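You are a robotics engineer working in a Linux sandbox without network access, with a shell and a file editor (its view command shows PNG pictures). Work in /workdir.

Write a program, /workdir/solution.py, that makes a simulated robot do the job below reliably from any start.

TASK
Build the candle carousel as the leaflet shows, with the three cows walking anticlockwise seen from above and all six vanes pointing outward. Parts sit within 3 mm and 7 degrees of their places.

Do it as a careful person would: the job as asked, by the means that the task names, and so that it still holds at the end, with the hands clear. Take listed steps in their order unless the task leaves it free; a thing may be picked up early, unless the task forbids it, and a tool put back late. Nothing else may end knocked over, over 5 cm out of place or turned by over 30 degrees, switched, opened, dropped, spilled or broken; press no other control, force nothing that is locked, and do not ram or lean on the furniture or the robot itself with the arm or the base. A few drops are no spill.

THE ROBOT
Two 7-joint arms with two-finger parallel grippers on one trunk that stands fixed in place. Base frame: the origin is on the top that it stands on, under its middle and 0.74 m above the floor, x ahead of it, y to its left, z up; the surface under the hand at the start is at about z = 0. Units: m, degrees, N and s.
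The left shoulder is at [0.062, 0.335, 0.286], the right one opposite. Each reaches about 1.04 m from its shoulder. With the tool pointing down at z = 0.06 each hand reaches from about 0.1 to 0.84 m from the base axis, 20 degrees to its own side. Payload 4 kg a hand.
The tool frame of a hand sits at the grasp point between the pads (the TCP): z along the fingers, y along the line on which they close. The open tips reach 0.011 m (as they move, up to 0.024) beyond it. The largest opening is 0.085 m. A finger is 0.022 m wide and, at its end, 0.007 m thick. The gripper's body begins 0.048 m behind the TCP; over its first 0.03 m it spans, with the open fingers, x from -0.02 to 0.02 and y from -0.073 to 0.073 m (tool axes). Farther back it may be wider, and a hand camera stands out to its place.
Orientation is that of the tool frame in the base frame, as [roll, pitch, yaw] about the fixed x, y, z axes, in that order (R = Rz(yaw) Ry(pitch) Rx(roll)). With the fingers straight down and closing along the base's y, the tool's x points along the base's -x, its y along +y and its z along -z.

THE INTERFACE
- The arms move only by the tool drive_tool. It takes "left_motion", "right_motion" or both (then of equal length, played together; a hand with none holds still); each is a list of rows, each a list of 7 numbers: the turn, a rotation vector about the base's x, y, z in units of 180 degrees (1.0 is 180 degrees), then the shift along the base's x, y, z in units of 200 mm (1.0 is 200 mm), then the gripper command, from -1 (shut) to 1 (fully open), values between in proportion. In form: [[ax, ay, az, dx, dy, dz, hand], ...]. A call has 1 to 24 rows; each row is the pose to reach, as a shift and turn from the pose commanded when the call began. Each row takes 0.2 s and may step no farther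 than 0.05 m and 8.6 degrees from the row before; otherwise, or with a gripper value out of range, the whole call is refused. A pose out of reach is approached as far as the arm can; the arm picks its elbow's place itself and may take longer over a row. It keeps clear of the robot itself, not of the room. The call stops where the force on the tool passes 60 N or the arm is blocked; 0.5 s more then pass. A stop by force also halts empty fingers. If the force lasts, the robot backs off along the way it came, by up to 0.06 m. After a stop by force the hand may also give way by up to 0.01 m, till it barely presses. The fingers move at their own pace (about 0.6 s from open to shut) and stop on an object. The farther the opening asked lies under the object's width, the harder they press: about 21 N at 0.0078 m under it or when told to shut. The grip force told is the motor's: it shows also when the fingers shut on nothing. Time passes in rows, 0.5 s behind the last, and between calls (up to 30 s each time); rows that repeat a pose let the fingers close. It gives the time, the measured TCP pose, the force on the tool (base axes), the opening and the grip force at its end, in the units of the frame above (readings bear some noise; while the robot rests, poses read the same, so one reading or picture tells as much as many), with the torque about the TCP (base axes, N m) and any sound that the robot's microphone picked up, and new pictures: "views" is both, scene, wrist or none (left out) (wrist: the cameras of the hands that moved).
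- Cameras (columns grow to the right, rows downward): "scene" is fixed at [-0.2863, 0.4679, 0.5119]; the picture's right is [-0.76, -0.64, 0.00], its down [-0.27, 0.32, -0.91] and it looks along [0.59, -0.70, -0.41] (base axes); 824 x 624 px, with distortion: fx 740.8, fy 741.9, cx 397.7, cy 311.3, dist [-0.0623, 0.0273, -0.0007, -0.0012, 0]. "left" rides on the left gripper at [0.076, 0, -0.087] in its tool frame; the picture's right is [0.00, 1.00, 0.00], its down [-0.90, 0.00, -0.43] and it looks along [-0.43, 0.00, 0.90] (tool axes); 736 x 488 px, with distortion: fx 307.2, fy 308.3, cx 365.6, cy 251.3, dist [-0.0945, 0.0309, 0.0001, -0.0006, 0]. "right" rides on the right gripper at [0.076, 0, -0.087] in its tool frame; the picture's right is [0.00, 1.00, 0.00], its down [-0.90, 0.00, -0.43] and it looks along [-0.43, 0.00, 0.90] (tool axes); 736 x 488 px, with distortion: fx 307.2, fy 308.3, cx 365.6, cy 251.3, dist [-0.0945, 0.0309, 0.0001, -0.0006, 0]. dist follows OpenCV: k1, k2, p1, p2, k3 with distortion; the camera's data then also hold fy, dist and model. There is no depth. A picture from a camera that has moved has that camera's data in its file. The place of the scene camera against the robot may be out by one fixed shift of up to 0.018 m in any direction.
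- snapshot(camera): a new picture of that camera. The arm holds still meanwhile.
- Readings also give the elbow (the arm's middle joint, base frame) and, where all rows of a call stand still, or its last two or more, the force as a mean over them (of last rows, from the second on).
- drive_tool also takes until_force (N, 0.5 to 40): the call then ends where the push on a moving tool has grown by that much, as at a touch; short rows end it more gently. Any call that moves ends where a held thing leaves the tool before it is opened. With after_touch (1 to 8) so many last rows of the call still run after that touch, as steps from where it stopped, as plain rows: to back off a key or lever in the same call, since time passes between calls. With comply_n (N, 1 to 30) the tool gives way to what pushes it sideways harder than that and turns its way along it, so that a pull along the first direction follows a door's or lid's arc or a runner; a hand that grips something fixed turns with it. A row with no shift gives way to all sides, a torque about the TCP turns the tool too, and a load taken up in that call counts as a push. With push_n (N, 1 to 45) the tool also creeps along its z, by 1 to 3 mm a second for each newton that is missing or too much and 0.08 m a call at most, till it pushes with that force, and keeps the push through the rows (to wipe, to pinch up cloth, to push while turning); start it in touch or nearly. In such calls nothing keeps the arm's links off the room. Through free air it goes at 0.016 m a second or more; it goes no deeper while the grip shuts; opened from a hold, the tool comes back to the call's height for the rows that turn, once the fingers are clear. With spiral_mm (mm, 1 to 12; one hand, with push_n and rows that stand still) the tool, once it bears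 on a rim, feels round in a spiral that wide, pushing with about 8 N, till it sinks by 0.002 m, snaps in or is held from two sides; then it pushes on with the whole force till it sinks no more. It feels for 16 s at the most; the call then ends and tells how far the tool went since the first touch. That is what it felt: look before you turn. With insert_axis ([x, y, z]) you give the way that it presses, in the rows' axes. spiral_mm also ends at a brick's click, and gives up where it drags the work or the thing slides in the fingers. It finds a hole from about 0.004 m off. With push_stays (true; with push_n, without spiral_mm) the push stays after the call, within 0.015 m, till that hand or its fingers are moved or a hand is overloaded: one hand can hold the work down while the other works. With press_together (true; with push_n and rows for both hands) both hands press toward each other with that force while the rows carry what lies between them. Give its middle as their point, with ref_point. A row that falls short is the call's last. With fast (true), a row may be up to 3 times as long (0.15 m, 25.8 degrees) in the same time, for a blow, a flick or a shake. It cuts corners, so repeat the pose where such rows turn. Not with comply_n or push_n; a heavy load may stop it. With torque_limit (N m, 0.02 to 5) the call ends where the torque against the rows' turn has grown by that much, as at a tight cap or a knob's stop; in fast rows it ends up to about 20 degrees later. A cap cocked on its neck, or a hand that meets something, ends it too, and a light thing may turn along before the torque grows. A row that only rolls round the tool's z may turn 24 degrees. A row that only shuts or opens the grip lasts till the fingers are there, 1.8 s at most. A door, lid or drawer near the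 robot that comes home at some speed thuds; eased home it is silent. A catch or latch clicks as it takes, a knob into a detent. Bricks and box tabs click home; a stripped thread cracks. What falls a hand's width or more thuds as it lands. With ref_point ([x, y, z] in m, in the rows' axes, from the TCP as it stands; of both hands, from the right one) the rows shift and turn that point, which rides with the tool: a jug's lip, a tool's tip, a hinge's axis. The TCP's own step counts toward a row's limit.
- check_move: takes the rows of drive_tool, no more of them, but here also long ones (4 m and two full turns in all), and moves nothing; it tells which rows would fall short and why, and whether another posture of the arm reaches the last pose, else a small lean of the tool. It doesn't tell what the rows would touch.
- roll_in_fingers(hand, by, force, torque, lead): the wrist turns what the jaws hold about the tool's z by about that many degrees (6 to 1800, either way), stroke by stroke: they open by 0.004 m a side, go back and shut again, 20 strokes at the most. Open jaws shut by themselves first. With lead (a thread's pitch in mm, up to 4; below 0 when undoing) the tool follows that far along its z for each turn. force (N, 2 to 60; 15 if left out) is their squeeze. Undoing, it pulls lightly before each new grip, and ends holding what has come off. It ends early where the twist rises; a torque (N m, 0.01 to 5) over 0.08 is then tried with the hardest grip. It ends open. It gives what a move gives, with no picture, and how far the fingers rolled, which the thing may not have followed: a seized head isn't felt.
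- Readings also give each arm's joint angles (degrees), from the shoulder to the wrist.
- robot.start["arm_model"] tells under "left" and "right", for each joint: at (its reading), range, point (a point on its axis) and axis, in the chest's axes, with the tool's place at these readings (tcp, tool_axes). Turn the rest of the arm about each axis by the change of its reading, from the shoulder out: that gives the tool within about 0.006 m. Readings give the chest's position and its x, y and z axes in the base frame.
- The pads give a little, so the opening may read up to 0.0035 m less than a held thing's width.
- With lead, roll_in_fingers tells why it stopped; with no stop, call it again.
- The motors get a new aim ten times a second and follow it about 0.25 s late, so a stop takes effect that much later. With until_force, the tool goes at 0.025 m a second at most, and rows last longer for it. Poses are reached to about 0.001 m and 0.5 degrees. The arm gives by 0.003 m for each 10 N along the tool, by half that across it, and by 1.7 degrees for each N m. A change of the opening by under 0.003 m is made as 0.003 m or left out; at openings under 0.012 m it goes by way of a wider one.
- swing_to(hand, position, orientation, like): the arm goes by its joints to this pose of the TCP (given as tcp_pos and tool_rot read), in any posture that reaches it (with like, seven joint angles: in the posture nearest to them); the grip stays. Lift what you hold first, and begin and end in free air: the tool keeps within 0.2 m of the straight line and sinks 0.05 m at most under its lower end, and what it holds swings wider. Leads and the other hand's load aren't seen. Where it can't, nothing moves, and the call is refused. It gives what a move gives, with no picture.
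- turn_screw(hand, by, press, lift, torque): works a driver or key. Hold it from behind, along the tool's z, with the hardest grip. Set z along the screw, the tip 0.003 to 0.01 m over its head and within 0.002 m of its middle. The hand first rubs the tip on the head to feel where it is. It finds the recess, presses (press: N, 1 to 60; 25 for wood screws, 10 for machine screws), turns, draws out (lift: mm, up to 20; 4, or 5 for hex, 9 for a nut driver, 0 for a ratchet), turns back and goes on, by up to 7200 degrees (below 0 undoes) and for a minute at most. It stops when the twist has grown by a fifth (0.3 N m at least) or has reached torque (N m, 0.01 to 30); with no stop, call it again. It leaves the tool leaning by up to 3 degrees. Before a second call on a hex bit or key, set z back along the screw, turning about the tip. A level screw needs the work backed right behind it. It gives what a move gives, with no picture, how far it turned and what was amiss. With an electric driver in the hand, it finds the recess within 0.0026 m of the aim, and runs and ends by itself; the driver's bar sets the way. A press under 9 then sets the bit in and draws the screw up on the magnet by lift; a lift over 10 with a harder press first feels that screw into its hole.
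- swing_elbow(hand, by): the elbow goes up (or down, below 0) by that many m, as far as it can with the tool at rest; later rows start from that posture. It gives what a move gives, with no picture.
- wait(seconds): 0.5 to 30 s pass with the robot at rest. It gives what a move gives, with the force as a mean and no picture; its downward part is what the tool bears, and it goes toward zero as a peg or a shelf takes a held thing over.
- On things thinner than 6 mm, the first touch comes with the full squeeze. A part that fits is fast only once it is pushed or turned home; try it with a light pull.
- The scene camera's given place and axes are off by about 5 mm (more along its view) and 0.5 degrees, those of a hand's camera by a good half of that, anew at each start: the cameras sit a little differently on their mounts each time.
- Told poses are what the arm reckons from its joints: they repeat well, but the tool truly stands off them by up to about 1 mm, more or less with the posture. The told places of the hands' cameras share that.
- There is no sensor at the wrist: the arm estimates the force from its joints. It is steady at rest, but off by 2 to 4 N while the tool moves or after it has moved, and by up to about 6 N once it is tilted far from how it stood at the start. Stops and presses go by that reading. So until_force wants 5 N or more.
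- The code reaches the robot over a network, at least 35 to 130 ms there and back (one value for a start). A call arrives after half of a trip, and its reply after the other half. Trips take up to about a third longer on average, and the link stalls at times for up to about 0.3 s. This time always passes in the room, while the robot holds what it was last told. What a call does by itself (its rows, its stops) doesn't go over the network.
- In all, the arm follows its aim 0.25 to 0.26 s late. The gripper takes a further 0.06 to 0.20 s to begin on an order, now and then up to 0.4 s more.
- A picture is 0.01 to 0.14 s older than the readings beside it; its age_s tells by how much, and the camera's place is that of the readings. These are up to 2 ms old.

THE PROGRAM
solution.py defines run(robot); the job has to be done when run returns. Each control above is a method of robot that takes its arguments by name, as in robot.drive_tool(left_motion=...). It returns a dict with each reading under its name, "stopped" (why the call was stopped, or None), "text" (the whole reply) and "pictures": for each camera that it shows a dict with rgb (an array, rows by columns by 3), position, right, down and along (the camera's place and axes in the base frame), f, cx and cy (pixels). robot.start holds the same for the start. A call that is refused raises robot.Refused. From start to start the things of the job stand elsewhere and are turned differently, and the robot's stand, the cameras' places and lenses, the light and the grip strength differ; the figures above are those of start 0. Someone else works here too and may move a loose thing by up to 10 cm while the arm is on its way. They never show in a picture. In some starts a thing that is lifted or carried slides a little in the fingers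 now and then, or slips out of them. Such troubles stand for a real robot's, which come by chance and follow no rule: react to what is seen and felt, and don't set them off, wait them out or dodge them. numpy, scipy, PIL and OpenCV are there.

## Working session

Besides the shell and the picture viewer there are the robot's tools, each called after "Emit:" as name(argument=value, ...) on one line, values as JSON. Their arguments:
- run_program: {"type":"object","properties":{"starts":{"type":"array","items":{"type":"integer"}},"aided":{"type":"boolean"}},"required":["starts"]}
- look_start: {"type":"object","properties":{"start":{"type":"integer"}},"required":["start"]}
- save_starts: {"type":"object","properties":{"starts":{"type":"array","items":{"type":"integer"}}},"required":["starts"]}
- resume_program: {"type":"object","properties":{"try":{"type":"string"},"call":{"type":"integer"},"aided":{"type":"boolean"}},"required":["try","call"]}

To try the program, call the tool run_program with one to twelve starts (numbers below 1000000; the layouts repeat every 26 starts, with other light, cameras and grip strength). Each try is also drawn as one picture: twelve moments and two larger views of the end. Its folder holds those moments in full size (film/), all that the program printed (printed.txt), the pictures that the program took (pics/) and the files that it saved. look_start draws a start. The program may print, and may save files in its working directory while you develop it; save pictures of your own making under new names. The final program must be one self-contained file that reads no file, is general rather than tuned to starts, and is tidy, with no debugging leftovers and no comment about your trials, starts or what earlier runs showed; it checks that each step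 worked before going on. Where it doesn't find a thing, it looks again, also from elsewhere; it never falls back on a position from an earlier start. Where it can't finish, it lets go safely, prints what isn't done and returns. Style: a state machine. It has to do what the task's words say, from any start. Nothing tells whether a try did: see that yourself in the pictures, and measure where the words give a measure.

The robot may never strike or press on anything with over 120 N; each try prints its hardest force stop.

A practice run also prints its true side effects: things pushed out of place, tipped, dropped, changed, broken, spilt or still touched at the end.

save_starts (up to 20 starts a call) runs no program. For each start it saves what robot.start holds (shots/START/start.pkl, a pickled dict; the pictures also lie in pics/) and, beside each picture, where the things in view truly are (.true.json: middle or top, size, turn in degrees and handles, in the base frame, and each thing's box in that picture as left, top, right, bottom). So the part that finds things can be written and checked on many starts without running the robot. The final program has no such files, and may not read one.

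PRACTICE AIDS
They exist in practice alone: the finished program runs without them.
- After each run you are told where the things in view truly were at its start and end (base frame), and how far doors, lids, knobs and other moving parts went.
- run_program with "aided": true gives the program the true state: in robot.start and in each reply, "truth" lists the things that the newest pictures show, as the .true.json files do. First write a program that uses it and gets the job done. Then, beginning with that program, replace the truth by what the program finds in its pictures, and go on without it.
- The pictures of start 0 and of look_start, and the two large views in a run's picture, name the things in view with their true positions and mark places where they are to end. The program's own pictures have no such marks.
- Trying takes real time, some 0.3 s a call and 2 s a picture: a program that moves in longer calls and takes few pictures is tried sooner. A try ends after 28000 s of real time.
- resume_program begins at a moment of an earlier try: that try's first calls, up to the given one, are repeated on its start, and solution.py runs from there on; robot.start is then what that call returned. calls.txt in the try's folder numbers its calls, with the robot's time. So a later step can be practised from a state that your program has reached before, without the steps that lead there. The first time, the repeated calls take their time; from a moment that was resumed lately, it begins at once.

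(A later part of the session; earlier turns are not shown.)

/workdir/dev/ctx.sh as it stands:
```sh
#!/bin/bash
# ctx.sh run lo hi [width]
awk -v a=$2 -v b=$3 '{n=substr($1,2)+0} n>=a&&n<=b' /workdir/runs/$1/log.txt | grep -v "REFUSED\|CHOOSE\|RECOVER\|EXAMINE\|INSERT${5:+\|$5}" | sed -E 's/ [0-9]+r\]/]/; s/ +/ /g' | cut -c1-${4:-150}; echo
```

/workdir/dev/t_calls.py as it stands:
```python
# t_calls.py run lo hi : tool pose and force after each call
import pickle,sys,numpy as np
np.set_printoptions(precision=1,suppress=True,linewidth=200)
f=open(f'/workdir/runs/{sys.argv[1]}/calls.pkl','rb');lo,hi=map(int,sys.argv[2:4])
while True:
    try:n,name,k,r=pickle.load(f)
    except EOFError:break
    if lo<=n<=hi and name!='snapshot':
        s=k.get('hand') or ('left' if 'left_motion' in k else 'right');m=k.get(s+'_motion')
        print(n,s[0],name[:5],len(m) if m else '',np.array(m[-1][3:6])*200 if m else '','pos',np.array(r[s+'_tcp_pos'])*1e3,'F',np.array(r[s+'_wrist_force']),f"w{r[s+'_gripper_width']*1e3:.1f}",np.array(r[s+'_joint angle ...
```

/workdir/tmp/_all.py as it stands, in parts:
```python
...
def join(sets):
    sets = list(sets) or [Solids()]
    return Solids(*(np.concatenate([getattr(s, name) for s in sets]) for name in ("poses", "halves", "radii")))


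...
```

View /workdir/tmp/m.png

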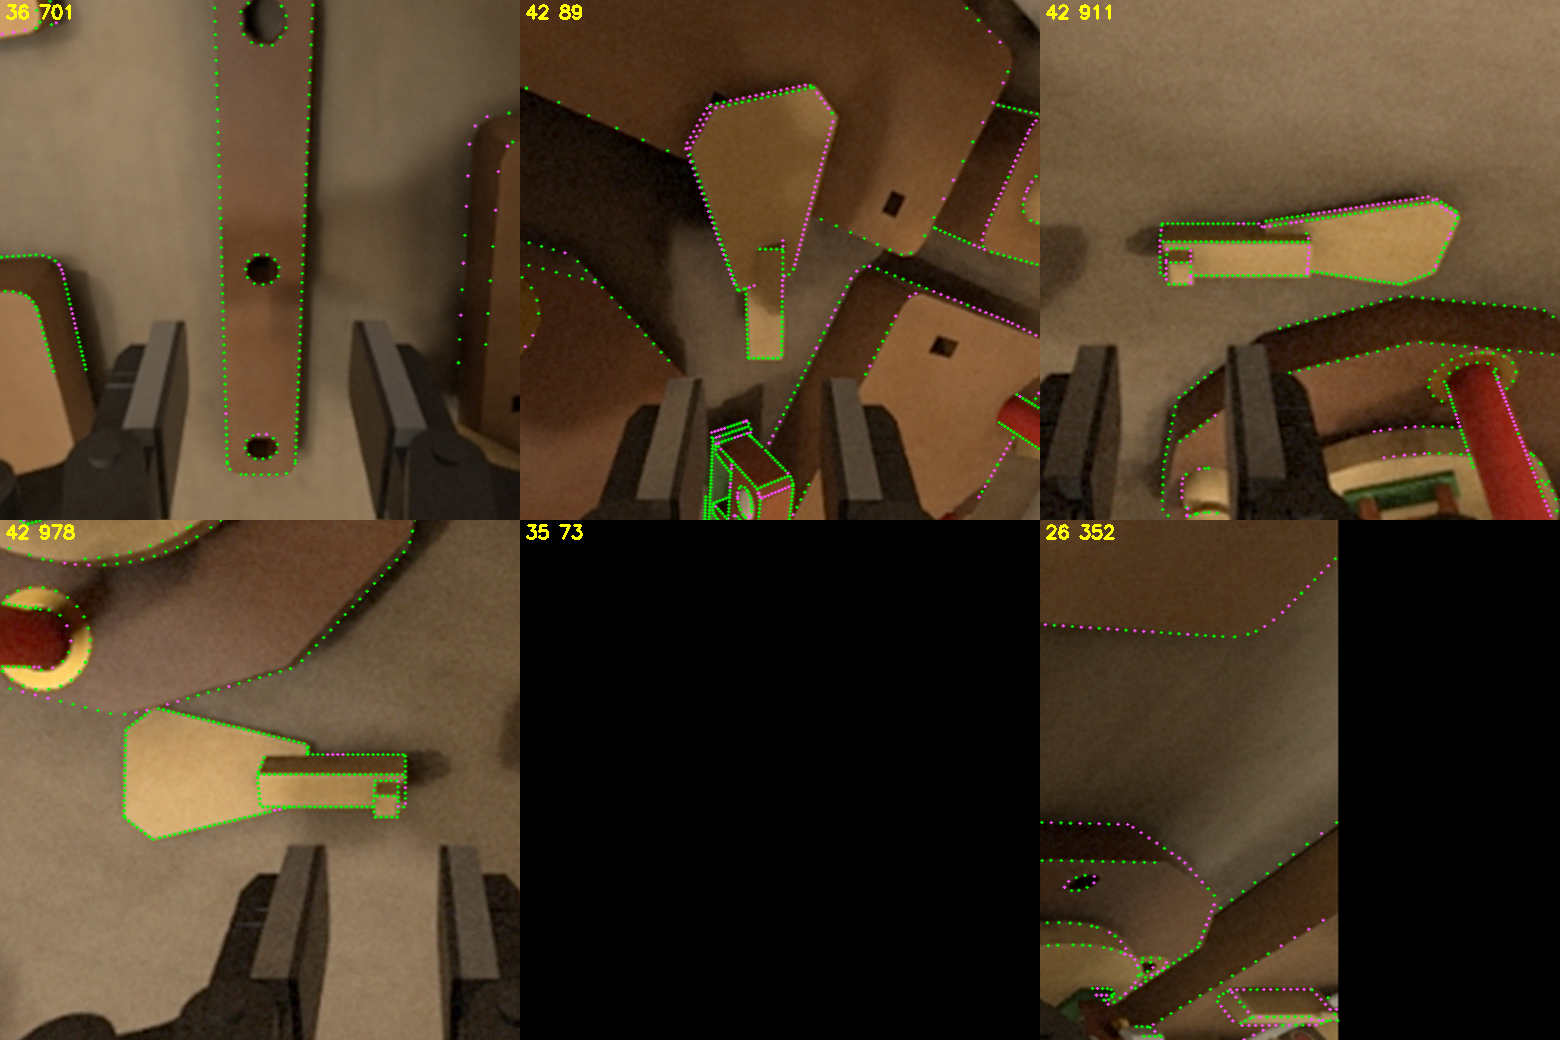

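```bash
cd /workdir && export OPENBLAS_NUM_THREADS=1 && python3 - <<'E'
import pickle,glob,numpy as np
np.set_printoptions(precision=0,suppress=True)
for f in sorted(glob.glob('runs/017_start30/state*.pkl')):
    d=pickle.load(open(f,'rb'))
    if d['name']=='choose': print(d['n'],[(n[:4],(T[:3,3]*1e3)) for n,T in d['things'] if n in('base','cow')])
E
python3 dev/t_calls.py 017_start30 520 590 | awk '{print}' | cut -c1-110 | head -n 60
```

```text
52 [('base', array([ 232., -130.,    0.])), ('cow', array([ 138., -226.,    7.])), ('cow', array([ 297., -234.,    7.])), ('cow', array([ 151., -279.,   10.]))]
68 [('base', array([ 232., -130.,    0.])), ('cow', array([ 138., -226.,    7.])), ('cow', array([ 297., -234.,    7.])), ('cow', array([ 151., -279.,   10.]))]
119 [('base', array([ 232., -130.,    1.])), ('cow', array([ 138., -226.,    7.])), ('cow', array([ 297., -234.,    7.])), ('cow', array([ 151., -279.,   10.]))]
178 [('base', array([ 232., -130.,    1.])), ('cow', array([ 138., -226.,    7.])), ('cow', array([ 297., -235.,    8.])), ('cow', array([ 151., -278.,   10.]))]
237 [('base', array([ 232., -130.,    1.])), ('cow', array([ 138., -226.,    7.])), ('cow', array([ 297., -235.,    8.])), ('cow', array([ 150., -279.,   10.]))]
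293 [('base', array([ 232., -130.,    1.])), ('cow', array([ 138., -226.,    7.])), ('cow', array([ 297., -235.,    8.])), ('cow', array([ 150., -279.,   10.]))]
347 [('base', array([ 232., -130.,    0.])), ('cow', array([ 138., -226.,    8.])), ('cow', array([ 297., -234.,    8.])), ('cow', array([ 151., -279.,   10.]))]
409 [('base', array([ 232., -130.,    1.])), ('cow', array([ 138., -226.,    8.])), ('cow', array([ 297., -234.,    9.])), ('cow', array([ 151., -279.,   10.]))]
467 [('base', array([ 232., -130.,    1.])), ('cow', array([ 138., -226.,    7.])), ('cow', array([ 297., -235.,    7.])), ('cow', array([ 151., -278.,   10.]))]
523 [('base', array([ 232., -130.,    1.])), ('cow', array([ 138., -226.,    7.])), ('cow', array([ 297., -234.,    8.])), ('cow', array([ 151., -279.,   11.]))]
578 [('base', array([ 232., -130.,    1.])), ('cow', array([ 138., -226.,    8.])), ('cow', array([ 297., -234.,    8.])), ('cow', array([ 150., -279.,   10.]))]
674 [('base', array([ 183., -205.,    1.])), ('cow', array([ 297., -235.,    8.])), ('cow', array([ 144., -304.,    8.])), ('cow', array([  98., -257.,    8.]))]
734 [('base', array([ 183., -205.,    1.])), ('cow', array([ 297., -234.,    8.])), ('cow', array([ 143., -304.,    8.])), ('cow', array([  97., -257.,    7.]))]
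520 l swing   pos [383.6  29.8 237.5] F [ 0.3 -2.5  0.6] w85.1  
521 l swing   pos [358.1 128.3 220.8] F [ 1.  -3.8  1. ] w85.1  
522 l swing   pos [333.5 209.8 244.2] F [ 0.4 -2.7  0.4] w85.1  
524 l drive 2 [0. 0. 0.] pos [333.6 209.5 244.2] F [ 0.4 -2.7  0.4] w25.9  
525 l swing   pos [337.1  66.6 237.6] F [0.5 0.2 0.4] w25.9  
526 l swing   pos [245.7 -93.5 200. ] F [1.3 0.  1. ] w25.9  
527 l swing   pos [  36.9 -213.6  154. ] F [ 1.4 -0.1  0.4] w25.9  
528 l swing   pos [ 169.5 -103.2  203.4] F [-0.6 -2.2  0. ] w25.9  
529 l swing   pos [364.9 180.8 384. ] F [ 0.9 -2.2  0.3] w25.9  
530 l swing   pos [274.2 366.3 532. ] F [ 1.  -1.2 -0.2] w25.9  
531 l swing   pos [332.7 103.3 251.6] F [ 0.2 -0.1  1.1] w25.9  
532 l drive 2 [0. 0. 0.] pos [332.6 103.2 251.4] F [ 0.1 -0.2  1. ] w85.1  
534 l swing   pos [350.   25.5 247.8] F [-0.9 -0.9 -0.3] w85.1  
536 l swing   pos [381.9 122.4 248.1] F [-1.2 -2.9  1. ] w85.1  
537 l swing   pos [394.3 214.5 254.7] F [-0.1 -3.6 -0.5] w85.1  
539 l swing   pos [338.4 112.7 256.7] F [ 0.8 -0.6  0. ] w85.1  
540 l swing   pos [250.1  32.4 259.2] F [ 1.3 -0.6 -0.2] w85.1  
542 l swing   pos [240.9  94.6 255. ] F [ 1.2 -2.8 -0.6] w85.1  
543 l swing   pos [230.6 153.  264.3] F [ 1.1 -2.5 -0.9] w85.1  
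545 l swing   pos [191.  140.5 254.6] F [ 1.8 -1.2 -0.1] w85.1  
547 l swing   pos [257.2 187.8 260.2] F [-0.3 -1.9 -0.8] w85.1  
548 l swing   pos [308.5 242.3 318.1] F [-0.9 -1.7 -1.9] w85.1  
549 l swing   pos [321.  301.2 416.5] F [ 1.2 -2.9 -1. ] w85.1  
550 l swing   pos [273.5 367.1 532.4] F [ 1.5 -2.5  0. ] w85.1  
551 r swing   pos [ 313.2 -184.5  373.2] F [ 1.1 -0.8 -0.2] w84.8  
552 r swing   pos [ 197.8 -103.6  258.5] F [ 0.4 -1.5 -1.6] w84.8  
554 r swing   pos [ 276.4 -112.1  266.3] F [ 1.4 -2.7 -1.5] w84.8  
555 r swing   pos [ 360.2 -145.8  251.2] F [ 0.1 -1.  -0.9] w84.8  
557 r swing   pos [ 331.6 -298.3  264.6] F [-0.3  0.  -0.3] w84.8  
559 r swing   pos [ 211.4 -221.3  254.9] F [ 1.1 -1.8 -0.5] w84.8  
561 r swing   pos [ 247.9 -302.7  261.8] F [ 0.5 -2.4 -1.3] w84.8  
563 r swing   pos [ 278.5 -296.6  259.4] F [ 1.6 -1.4 -0.2] w84.8  
564 r swing   pos [ 316.4 -304.4  237.7] F [ 0.8 -0.7 -0.8] w84.8  
565 r swing   pos [ 358.8 -306.2  252.9] F [ 0.3 -1.3 -0.4] w84.8  
567 r swing   pos [ 315.7 -356.7  237.8] F [ 1.2 -1.9 -1.7] w84.8  
569 r swing   pos [ 382.3 -345.   240.2] F [ 0.4 -1.  -0.1] w85.1  
571 r swing   pos [ 378.6 -310.8  245. ] F [ 0.8 -1.3 -1.5] w84.8  
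572 r swing   pos [ 369.7 -316.3  391.7] F [ 1.1 -0.7 -1.5] w84.8  
573 r swing   pos [ 281.5 -293.8  552.7] F [ 2.4 -2.5 -1.2] w84.8  
574 l swing   pos [447.  192.8 413.6] F [ 0.9 -0.5  0.9] w85.1  
575 l swing   pos [ 365.3 -115.5  240.5] F [-0.6 -1.3  0.9] w85.1  
577 l swing   pos [386.9 175.4 241.8] F [ 0.3 -2.4  0.6] w85.1  
579 l drive 2 [0. 0. 0.] pos [387.  175.  241.8] F [ 0.2 -2.3  0.7] w25.6  
580 l swing   pos [283.3 -68.9 176. ] F [1.1 0.3 1.4] w25.9  
581 l swing   pos [ 211.  -171.3  130.5] F [0.4 2.  0.5] w25.9  
582 l swing   pos [ 162.1 -214.1  104. ] F [1.  2.4 3.5] w25.9  
583 l swing   pos [ 312.9 -133.2  282.7] F [-0.1 -0.7 -0.5] w25.6  
584 l swing   pos [420.5 219.4 422.6] F [ 0.8 -3.2  0.3] w25.6  
585 l swing   pos [274.1 366.4 531.8] F [ 1.5 -1.6 -0.2] w25.6  
586 l swing   pos [339.9 119.3 252.6] F [ 1.4 -0.1  1.1] w25.6  
587 l drive 2 [0. 0. 0.] pos [340.  119.6 252.4] F [1.2 0.  1.1] w85.1  
589 l swing   pos [369.2   3.1 251.3] F [ 0.9 -0.6 -0.2] w85.1  
```

View /workdir/runs/017_start30/film.png

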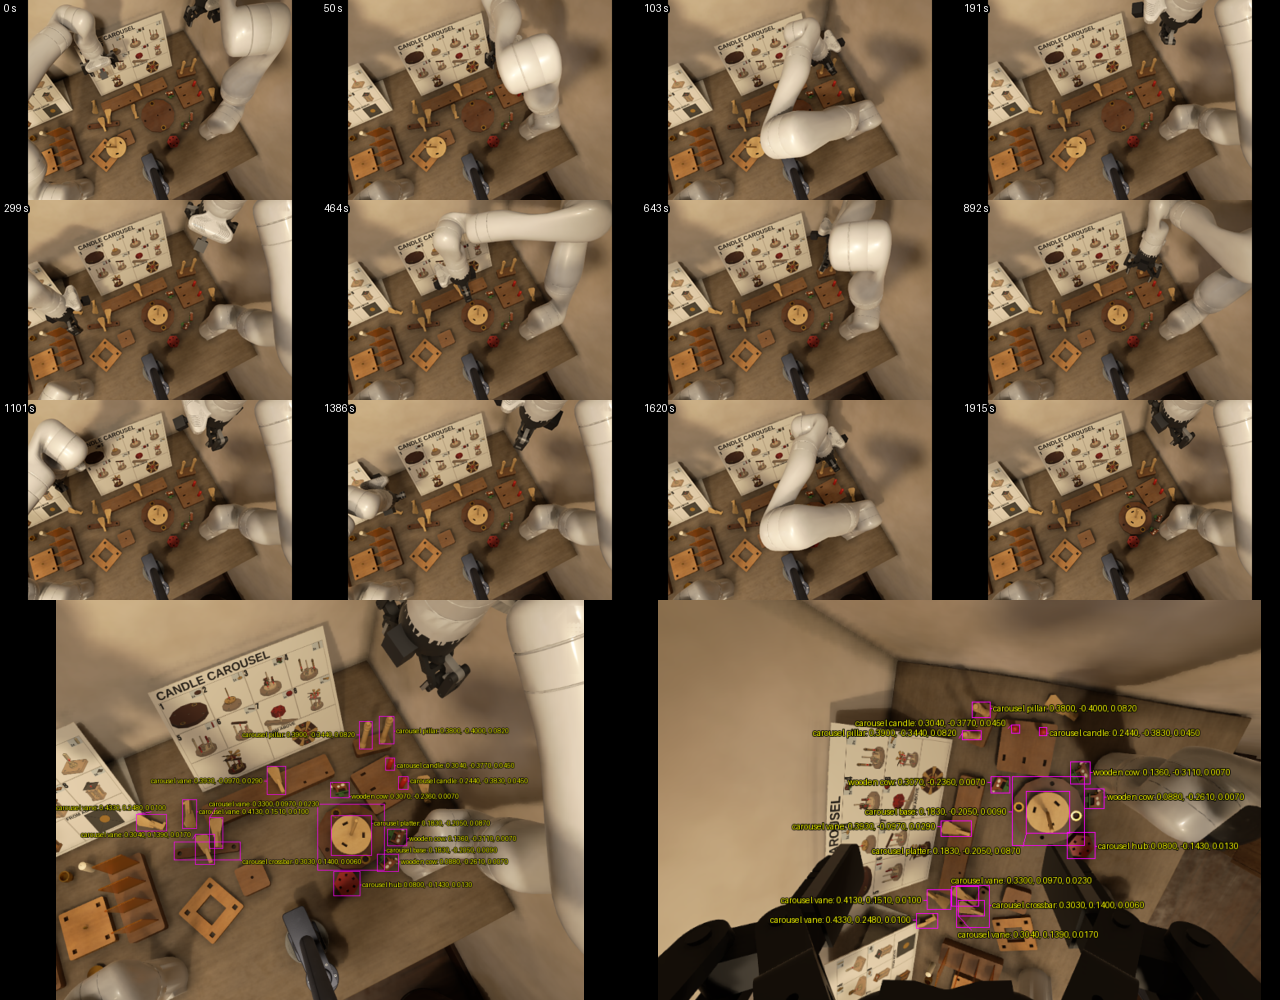

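```bash
cd /workdir && python3 - <<'E'
import pickle,glob,numpy as np
for s in (42,37,32,36,49):
    o=[];last=None
    for f in sorted(glob.glob(f'runs/017_start{s}/state*.pkl')):
        d=pickle.load(open(f,'rb'))
        if d['name']!='choose': continue
        y={n:np.degrees(np.arctan2(T[1,0],T[0,0])) for n,T in d['things']}
        v=(len(d['built']),round((y['platter']-y['base']-30+30)%60-30) if 0 in d['built'] else None,round((y['hub']-y['base']+30)%60-30) if 9 in d['built'] else None)
        if v!=last: o.append(f"{d['n']}:{v[0]}/{v[1]}/{v[2]}")
        last=v
    print(s,' '.join(o))
E
dev/ctx.sh 017_start42 190 300 190 "fine" | head -n 30
```

```text
42 47:0/None/None 217:1/0/None 265:2/1/None 312:3/0/None 397:4/0/None 445:5/0/None 498:6/0/None 545:7/0/None 593:8/0/None 778:9/1/None 825:10/1/2 905:11/1/2 971:11/27/2 1036:11/26/2 1102:12/26/1 1167:13/26/1 1237:14/26/0 1321:15/26/-1
37 50:0/None/None 116:1/0/None 167:2/0/None 245:3/-1/None 371:4/0/None 421:5/0/None 475:6/0/None 527:7/0/None 570:8/0/None 657:9/2/None 712:10/8/7 763:11/8/7 824:12/8/7 890:13/8/8 976:14/8/7 1045:15/8/6
32 51:0/None/None 124:1/0/None 172:2/-1/None 257:3/-1/None 346:4/-1/None 406:5/-1/None 465:6/-1/None 513:7/-1/None 655:8/-3/None 745:9/-1/None 835:10/-1/-3 913:11/-1/-3 979:12/-1/-4 1055:13/-1/-5 1116:14/-1/-5 1202:15/-1/-5 1329:15/-2/-5
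36 53:0/None/None 124:1/0/None 174:2/0/None 280:2/1/None 344:3/1/None 425:4/0/None 482:5/0/None 563:6/0/None 609:7/0/None 693:8/0/None 758:8/-1/None 832:9/1/None 900:9/0/None 969:10/4/2 1017:11/4/2 1097:12/4/3 1146:13/4/2 1210:14/4/2 1281:15/4/2 1363:15/-1/1
49 51:0/None/None 142:1/0/None 192:2/0/None 359:3/1/None 441:4/1/None 497:5/1/None 556:6/1/None 607:7/1/None 929:8/1/None 1012:9/1/None 1070:10/3/2 1113:11/3/2 1204:12/3/3 1251:13/3/3 1317:14/3/3 1378:15/3/3
[213 395s] ENTER platter 0 [0. 0. 0.] IN (0.9 0.5 -0.1 / 0.1 -0.0 -0.2)
[213 395s] RELEASE 
[217 398s] measure 2 platter (-0.6 0.5 -0.3 / 0.0 0.2 -0.1) s0.92/c0.79 parent (-0.1 -0.0 -0.1 / -0.1 -0.0 0.0) s0.83 | off (0.2 0.2 -0.3 / 0.0 0.0 -0.3)
[217 398s] PICK left cow at [ 243.27 -249.04 19.75] up[ 0.02 -0.04 1. ] cost 1.38 w42 o56 z[ 0. 0.26 -0.97] x[ 0. -0.97 -0.26] tip[ 2.35 1.55 16.3 ]
[223 416s] sight cow (-1.0 3.0 0.9 / 5.5 0.5 1.6) s0.78/c0.62 s0.63/c0.38
[228 423s] measure 1 cow (0.5 -0.6 -0.2 / -2.3 -0.0 -0.4) s0.78/c0.46
[228 423s] CARRY seat 3 cost 0.40 w42 o56 z[-0. 0.3 -0.95] x[ 0. -0.95 -0.3 ] tip[ 2.16 1.51 16.41]
[235 436s] measure 2 cow (0.3 -2.0 -0.5 / -1.3 -0.2 0.3) s0.77/c0.60 parent (-0.1 0.0 0.0 / -0.1 0.0 -0.1) s0.91 | off (0.4 -1.7 29.2 / -1.5 -0.1 0.2)
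[238 438s] measure 2 cow (-0.0 0.5 -0.1 / 0.3 0.1 -0.2) s0.74/c0.48 parent (0.1 0.3 0.0 / 0.0 0.1 0.1) s0.91 | off (0.1 0.6 16.7 / 0.2 0.1 -0.4)
[261 454s] ENTER cow 0 [0. 0. 0.] IN (0.7 -1.0 -0.2 / 0.1 -0.2 -0.0)
[261 454s] RELEASE 
[265 456s] measure 2 cow (0.2 0.4 0.7 / -0.3 -0.6 0.8) s0.79/c0.63 parent (-0.0 -0.4 0.0 / -0.1 0.1 1.0) s0.93 | off (0.1 -0.2 0.4 / -0.1 -0.8 -0.3)
[265 456s] PICK right cow at [ 307.27 -177.49 20.32] up[0.01 0.01 1. ] cost 2.95 w12 o18 z[ 0.5 0. -0.87] x[-0.87 0. -0.5 ] tip[-2.5 0. 17.4]
[271 480s] sight cow (-0.0 -0.3 0.7 / 0.1 -0.9 -0.2) s0.78/c0.89 s0.70/c0.47
[276 486s] measure 1 cow (0.2 0.2 0.2 / 0.9 0.4 0.1) s0.78/c0.61
[276 486s] CARRY seat 2 cost 1.07 w12 o18 z[ 0.51 -0.01 -0.86] x[-0.86 -0. -0.51] tip[-2.36 -0.24 17.56]
[286 507s] measure 2 cow (-0.3 0.2 0.1 / 0.3 0.1 0.6) s0.77/c0.66 parent (1.0 -0.0 0.9 / 0.1 -0.1 -0.0) s0.91 | off (0.0 0.2 127.9 / 0.3 0.1 0.5)
[289 512s] measure 2 cow (-0.9 0.0 0.7 / -1.6 0.7 -0.6) s0.74/c0.68 parent (-0.1 0.1 0.1 / -0.1 0.0 -0.1) s0.90 | off (-0.7 0.4 17.6 / -1.7 0.7 -0.4)
```

```bash
cd /workdir && wc -l src/*.py && cat src/h_arm.py
```

```text
   115 src/a_geometry.py
   133 src/b_solids.py
   144 src/c_shapes.py
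    99 src/d_parts.py
   202 src/e_vision.py
   200 src/f_colour.py
   192 src/f_find.py
    91 src/g_kinematics.py
   239 src/h_arm.py
   189 src/i_scene.py
   145 src/j_grasps.py
   124 src/k_hand.py
   304 src/l_plan.py
   314 src/m_build.py
  2491 total


# ------------------------------------------------------------------ one arm

class Trouble(Exception):
    """A step did not go as planned."""


SWIVELS = np.arange(-75, 76, 15)
JOINT_COST = np.array([1.0, 1.0, 0.7, 0.7, 0.4, 0.5, 0.25])
LONGEST_SWING = np.radians([50, 45, 60, 55, 90, 80, 130])


class Arm:
    """Postures, routes and moves of one arm, kept clear of the solids it is given."""

    def __init__(self, link, side):
        self.link, self.side = link, side
        start = link.reading
        chest = pose(np.array(start["chest axes"]).T, start["chest position"])
        self.kin = Kinematics(start["arm_model"][side], chest)
        p, axes = self.kin.points, self.kin.axes
        self.column = rod(p[0] * [1, 1, 0], p[1], 0.055) + rod(p[1] - 0.01 * Z, p[1], 0.075)
        self.limbs = join([rod(p[1] + 0.05 * Z, p[3], 0.056),
                           rod(p[3] - 0.028 * axes[3], p[3] + 0.028 * axes[3], 0.056),
                           rod(p[3], p[5], 0.049),
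                           rod(p[5] - 0.025 * axes[5], p[5] + 0.025 * axes[5], 0.046),
                           rod(p[5], p[5] + 0.07 * Z, 0.052)])
        self.limb_links = [1, 2, 3, 4, 5]
        self.aim = self.tool
        self.opening = OPEN
        self.load = Solids()

    def read(self, name):
        return np.array(self.link.reading[f"{self.side}_{name}"], float)

    @property
    def tool(self):
        return pose(Rotation.from_euler("xyz", self.read("tool_rot"), degrees=True).as_matrix(), self.read("tcp_pos"))

    @property
    def joints(self):
        return np.radians(self.read("joint angles"))

    @property
    def width(self):
        return round(float(self.read("gripper_width")), 4)

    def hand(self, widest=OPEN):
        return hand_solids(min(max(self.width, self.opening), widest)) + self.load

    def moved(self):
        """Called after each move."""

    def solids(self, q=None, hand=None, margin=0.0):
        """The whole arm in a posture, as an obstacle for the other one."""
        links, tools = self.kin.forward((self.joints if q is None else q)[None])
        limbs = Solids(links[0, self.limb_links] @ self.limbs.poses, self.limbs.halves, self.limbs.radii)
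        return (self.column + limbs).grown(margin) + (self.hand() if hand is None else hand).at(tools[0])

    def limb_gaps(self, q, world, cap=0.05):
        """Clearance of the links from the world, and of the hand from its own shoulder."""
        links, tools = self.kin.forward(q)
        gaps = gaps_of(links[:, self.limb_links] @ self.limbs.poses, self.limbs, world, cap)
        gaps = np.minimum(gaps, clearance(PALM, tools, self.column, cap))
        upper_arm = np.linalg.inv(links[:, 1]) @ tools
        return np.minimum(gaps, clearance(PALM, upper_arm, self.limbs.only([0]), cap))

    def postures(self, target, world, near=None):
        """Postures that reach a pose with the links clear, and their costs, the best first."""
        q = self.kin.guesses(target, SWIVELS)
        q = q[self.kin.room(q) > 0.08]
        if len(q):
            q, reached = self.kin.solve(target, q, 3)
            q = q[reached & (self.kin.room(q) > 0.12)]
        if not len(q):
            return q, np.zeros(0)
        gaps = self.limb_gaps(q, world)
        elbow = self.kin.shoulder[2] + self.kin.upper * np.cos(q[:, 1])
        cost = (0.25 * np.abs(q - (self.joints if near is None else near)) @ JOINT_COST
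                + 30 * (0.05 - gaps) + 4 * np.maximum(0.45 - self.kin.room(q), 0)
                + 4 * np.maximum(0.58 - elbow, 0) + 3 * np.maximum(0.35 - np.abs(q[:, 5]), 0)
                + 3 * np.maximum(0.4 - q[:, 3], 0) + 0.6 * (q[:, 1] < 0))
        order = [i for i in np.argsort(cost) if gaps[i] > 0.015]
        return q[order], cost[order]

    def follow(self, q, targets, world):
        """The posture after straight moves through these poses, or None if a limit or solid is in the way."""
        here, trace = self.kin.tool_at(q), [q]
        for target in targets:
            distance, angle = difference(here, target)
            count = math.ceil(max(distance / 0.04, angle / 12, 1e-3))
            for k in range(1, count + 1):
                q, reached = self.kin.solve(between(here, target, k / count), q[None], 3)
                q = q[0]
                if not reached[0] or self.kin.room(q) < 0.07:
                    return None
                trace.append(q)
            here = target
        return q if self.limb_gaps(np.array(trace), world).min() > 0.012 else None

    def gaps_along(self, q, world, hand):
        """How much room a posture leaves; the links are thicker than they need be, so theirs counts for more."""
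        tools = self.kin.forward(q)[1]
        return np.minimum(self.limb_gaps(q, world, 0.02) + 0.01, clearance(hand, tools, world + self.column, 0.03))

    def route(self, goal, world, opening=OPEN, seed=0):
        """Postures to pass on a free way to the goal posture, with the fingers no wider than so, or None."""
        start, hand, random = self.joints, self.hand(opening), np.random.default_rng(seed)
        ends = np.array([start, goal])
        end_gaps = self.gaps_along(ends, world, hand)

        def free(a, b):
            q = np.linspace(a, b, int(np.abs(b - a).max() / 0.035) + 2)
            away = np.abs(q[:, None] - ends).max(2)
            wanted = np.minimum(0.025, (np.minimum(end_gaps, 0.02) - 0.004 + 0.05 * away).min(1))
            return all((self.gaps_along(q[k::4], world, hand) > wanted[k::4]).all() for k in (2, 0, 1, 3) if k < len(q))

        if free(start, goal):
            return [goal]
        trees = [[(start, None)], [(goal, None)]]
        for tree in trees:
            root = tree[0][0]
            tool = self.kin.tool_at(root)
            for way, step in itertools.product((unit(self.kin.shoulder * [0, 1, 0] - tool[:3, 3] + 0.4 * Z), -tool[:3, 2], Z), (0.05, 0.11, 0.2)):
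                q, reached = self.kin.solve(shift(step * way) @ tool, root[None], 6)
                node = min(tree, key=lambda n: np.abs(n[0] - q[0]) @ JOINT_COST)
                if reached[0] and self.kin.room(q[0]) > 0.05 and free(node[0], q[0]):
                    tree.append((q[0], node))
        pairs = sorted(itertools.product(*trees), key=lambda pair: self.length(self.joined(*pair)))
        meeting = next((pair for pair in pairs[1:] if free(pair[0][0], pair[1][0])), None)
        for attempt in range(0 if meeting else 900):
            grow, other = trees[attempt % 2], trees[1 - attempt % 2]
            wish = start + random.random() * (goal - start) + random.normal(0, min(0.25 + attempt / 500, 0.9), 7)
            wish = np.clip(wish, *(self.kin.limits + [0.1, -0.1]).T)
            node = min(grow, key=lambda n: np.abs(n[0] - wish) @ JOINT_COST)
            step = node[0] + (wish - node[0]) * min(1, 0.6 / np.abs(wish - node[0]).max())
            if free(node[0], step):
                grow.append((step, node))
                near = min(other, key=lambda n: np.abs(n[0] - step) @ JOINT_COST)
                if free(step, near[0]):
                    meeting = (near, grow[-1]) if attempt % 2 else (grow[-1], near)
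                    break
        return meeting and self.shortened(self.shortened(self.joined(*meeting)[::-1], free)[::-1], free)[1:]

    @staticmethod
    def joined(first, second):
        """The postures from the root of one tree by way of two nodes to the root of the other."""
        def branch(node):
            return [node[0]] + (branch(node[1]) if node[1] else [])
        return branch(first)[::-1] + branch(second)

    @staticmethod
    def length(path):
        return norm(np.diff(path, axis=0) * JOINT_COST).sum()

    @staticmethod
    def shortened(path, free):
        """The path with its corners cut."""
        path = [q for a, b in zip(path, path[1:]) for q in np.linspace(a, b, 3, endpoint=False)] + path[-1:]
        kept, i = path[:1], 0
        while i < len(path) - 1:
            i = next(j for j in range(len(path) - 1, i, -1) if j <= i - i % 3 + 3 or free(path[i], path[j]))
            kept.append(path[i])
        return kept

    def swing(self, q):
        """Go straight in joint space, in pieces so short that the arm has no call to seek a way of its own."""
        tools = self.kin.forward(np.linspace(self.joints, q, 9))[1][:, :3, 3]
        short = ((np.abs(q - self.joints) < LONGEST_SWING).all() and norm(tools - np.linspace(tools[0], tools[-1], 9)).max() < 0.1
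                 and tools[:, 2].min() > min(tools[0, 2], tools[-1, 2]) - 0.025)
        target = self.kin.tool_at(q)
        if short:
            try:
                self.link.call("swing_to", hand=self.side, position=target[:3, 3].tolist(), like=np.degrees(q).tolist(),
                               orientation=Rotation.from_matrix(target[:3, :3]).as_euler("xyz", degrees=True).tolist())
            except Trouble:
                if np.abs(q - self.joints).max() < 0.2:
                    raise
                short = False
        if not short:
            self.swing((self.joints + q) / 2)
            return self.swing(q)
        elbows = apply(self.kin.forward(q[None])[0][0, 2], self.kin.points[3]), self.read("elbow")
        astray = self.link.reading["stopped"] or difference(self.tool, target)[0] > 0.01 or math.dist(*elbows) > 0.04
        self.aim = self.tool if astray else target
        self.moved()
        if astray:
            raise Trouble(f"the {self.side} arm did not get where it was sent")

    def travel(self, goal, world):
        path = next(filter(None, (self.route(goal, world, seed=seed) for seed in range(4))), None)
        if path is None:
            raise Trouble(f"the {self.side} arm has no free way")
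        for q in path:
            self.swing(q)

    def drive(self, targets, **options):
        """One call that passes these poses, one to a row; tells why it stopped, if it did."""
        grip = 2 * self.opening / OPEN - 1
        rows = [[*(rotation_vector(t @ inverse(self.aim)) / np.pi).tolist(),
                 *((t[:3, 3] - self.aim[:3, 3]) / 0.2).tolist(), grip] for t in targets]
        stopped = self.link.call("drive_tool", **{self.side + "_motion": rows}, **options)["stopped"]
        self.aim = targets[-1]
        self.moved()
        if stopped or difference(self.tool, self.aim)[0] > 0.004:
            self.aim = self.tool
        return stopped

    def slide(self, target, pace=0.025, **options):
        """Move the tool straight to a pose, so many metres to a row."""
        start = self.aim
        distance, angle = difference(start, target)
        count = math.ceil(max(distance / pace, angle / 6, 1e-3))
        rows = [between(start, target, k / count) for k in range(1, count + 1)]
        for i in range(0, count, 24):
            stopped = self.drive(rows[i:i + 24], **options)
            if stopped:
                return stopped
        return None

    def set_fingers(self, opening):
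        self.opening = float(np.clip(opening, 0, OPEN))
        self.drive([self.aim] * 2)


class Link:
    """The robot's interface, with the newest readings kept."""

    def __init__(self, robot):
        self.robot, self.reading = robot, dict(robot.start)

    def call(self, name, **arguments):
        try:
            reply = getattr(self.robot, name)(**arguments)
        except self.robot.Refused as refusal:
            raise Trouble(f"{name} was refused: {refusal}") from None
        self.reading.update(reply)
        return reply
```

```bash
cd /workdir && cat src/b_solids.py && cat dev/sub.py
```

```text
# ------------------------------------------------------------------ solids and clearances

class Solids:
    """A set of rounded boxes; it can stand for spheres and capsules too."""

    def __init__(self, poses=(), halves=(), radii=()):
        self.poses = np.reshape(poses, (-1, 4, 4))
        self.halves = np.reshape(halves, (-1, 3))
        self.radii = np.reshape(radii, -1)

    def __add__(self, other):
        return join([self, other])

    def __len__(self):
        return len(self.radii)

    def at(self, t):
        return Solids(t @ self.poses, self.halves, self.radii)

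    def grown(self, margin):
        return Solids(self.poses, self.halves, self.radii + margin)

    def only(self, chosen):
        return Solids(self.poses[chosen], self.halves[chosen], self.radii[chosen])


def join(sets):
    sets = list(sets) or [Solids()]
    return Solids(*(np.concatenate([getattr(s, name) for s in sets]) for name in ("poses", "halves", "radii")))


def block(low, high, radius=0.0):
    low, high = np.array(low, float), np.array(high, float)
    return Solids(shift((low + high) / 2), np.abs(high - low) / 2, radius)


def rod(a, b, radius, across=(0.0, 0.0)):
    """A capsule from a to b; with across, a bar of these half widths, the first along x."""
    a, b = np.array(a, float), np.array(b, float)
    side = X if abs(unit(b - a)[0]) < 0.9 else Y
    return Solids(frame(b - a, side, (a + b) / 2), (*across, norm(b - a) / 2), radius)


def disc(apothem, low, high, sides=12, phase=0.0):
    half = apothem * math.tan(math.pi / sides)
    slab = block((-apothem, -half, low), (apothem, half, high))
    return join(slab.at(turn(Z, phase + 360 * k / sides)) for k in range(sides // 2))


def pair_gaps(pose_a, half_a, pose_b, half_b):
    """The widest separation of two boxes over their likely separating axes, pair by pair."""
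    r = pose_a[:, :3, :3].transpose(0, 2, 1) @ pose_b[:, :3, :3]
    d = np.einsum("nji,nj->ni", pose_a[:, :3, :3], pose_b[:, :3, 3] - pose_a[:, :3, 3])
    on_b = d
    for _ in range(3):
        on_a = np.clip(on_b, -half_a, half_a)
        on_b = d + np.einsum("nij,nj->ni", r, np.clip(np.einsum("nji,nj->ni", r, on_a - d), -half_b, half_b))
    sides = r.transpose(0, 2, 1)
    crossed = np.cross(np.eye(3)[None, :, None], sides[:, None]).reshape(-1, 9, 3)
    axes = np.concatenate([np.broadcast_to(np.eye(3), sides.shape), sides, crossed, (on_b - on_a)[:, None]], 1)
    length = norm(axes)
    gaps = np.abs(axes @ d[..., None]) - np.abs(axes) @ half_a[..., None] - np.abs(axes @ r) @ half_b[..., None]
    return np.where(length > 1e-6, gaps[..., 0] / np.maximum(length, 1e-6), -1.0).max(1)


def gaps_of(poses, solids, world, cap):
    """For n placings of all the solids (n, solids, 4, 4), the least gap to the world, up to cap."""
    least = np.full(len(poses), float(cap))
    if not len(world) or not len(poses):
        return least
    size = (np.abs(poses[..., :3, :3]) @ solids.halves[..., None])[..., 0] + solids.radii[:, None] + cap
    world_size = (np.abs(world.poses[:, :3, :3]) @ world.halves[..., None])[..., 0] + world.radii[:, None]
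    low, high = poses[..., :3, 3] - size, poses[..., :3, 3] + size
    world_low, world_high = world.poses[:, :3, 3] - world_size, world.poses[:, :3, 3] + world_size
    g, w = np.nonzero(((low.min(0)[:, None] < world_high) & (high.max(0)[:, None] > world_low)).all(2))
    n, k = np.nonzero(((low[:, g] < world_high[w]) & (high[:, g] > world_low[w])).all(2))
    for i in range(0, len(n), 20000):
        a, b, c = n[i:i + 20000], g[k[i:i + 20000]], w[k[i:i + 20000]]
        gaps = pair_gaps(poses[a, b], solids.halves[b], world.poses[c], world.halves[c])
        np.minimum.at(least, a, gaps - solids.radii[b] - world.radii[c])
    return least


def clearance(solids, places, world, cap=0.02):
    """The least gap between the world and the solids at each of these places, up to cap."""
    places = np.reshape(places, (-1, 4, 4))
    return gaps_of(places[:, None] @ solids.poses, solids, world, cap)


OPEN = 0.085
CAMERA = shift((0.076, 0, -0.087)) @ turn(Y, -25.55) @ turn(Z, 90)


def tip_reach(opening):
    """How far the finger tips stand beyond the TCP; they swing on links as they open."""
    return math.sqrt(0.0575 ** 2 - (opening / 2 - 0.0057) ** 2) - 0.033


def pad_solids(opening):
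    h, tip = opening / 2, tip_reach(opening)
    pad = block((-0.011, h, tip - 0.0375), (0.011, h + 0.0075, tip))
    return pad + pad.at(turn(Z, 180))


def finger_solids(opening):
    h, tip = opening / 2, tip_reach(opening)
    crank = (0, 0.055 + 0.17 * h, -0.064 - 0.55 * h)
    finger = join([block((-0.0195, h + 0.001, tip - 0.058), (0.0195, h + 0.016, tip - 0.0375)),
                   rod((0, h + 0.009, tip - 0.042), (0, h + 0.026, tip - 0.051), 0.006, (0.009, 0.001)),
                   rod((0, h + 0.026, tip - 0.051), crank, 0.007, (0.012, 0.001)),
                   rod((0, 0.013, -0.078), (0, h + 0.008, tip - 0.048), 0.006, (0.014, 0.0)),
                   rod((0, 0.03, -0.084), crank, 0.008, (0.008, 0.001))])
    return pad_solids(opening) + finger + finger.at(turn(Z, 180))


PALM = join([rod((0, 0, -0.108), (0, 0, -0.27), 0.043),
             block((-0.02, -0.036, -0.1), (0.02, 0.036, -0.066), 0.003),
             block((-0.047, -0.018, -0.124), (-0.03, 0.018, -0.082), 0.002),
             block((-0.013, -0.013, -0.027), (0.013, 0.013, 0.0), 0.002).at(CAMERA),
             rod((0.03, 0, -0.124), (0.075, 0, -0.102), 0.008),
             block((0.03, -0.036, -0.158), (0.062, 0.036, -0.152), 0.011)])


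@functools.lru_cache(256)
def hand_solids(opening):
    return finger_solids(opening) + PALM


TABLE = block((-1, -2, -0.2), (2, 2, 0))
TRUNK = join([disc(0.052, 0, 0.085, 8), block((-0.125, -0.027, 0.08), (0.078, 0.027, 0.118)),
              rod((0, 0, 0.1), (-0.2, 0, 0.72), 0.028), rod((-0.2, 0, 0.72), (-0.1, 0, 0.86), 0.08)])
def sub(p,*pairs):
    p='/workdir/'+p;s=open(p).read()
    for a,b in pairs:
        assert s.count(a)==1,(p,a,s.count(a))
        s=s.replace(a,b)
    open(p,'w').write(s)
```

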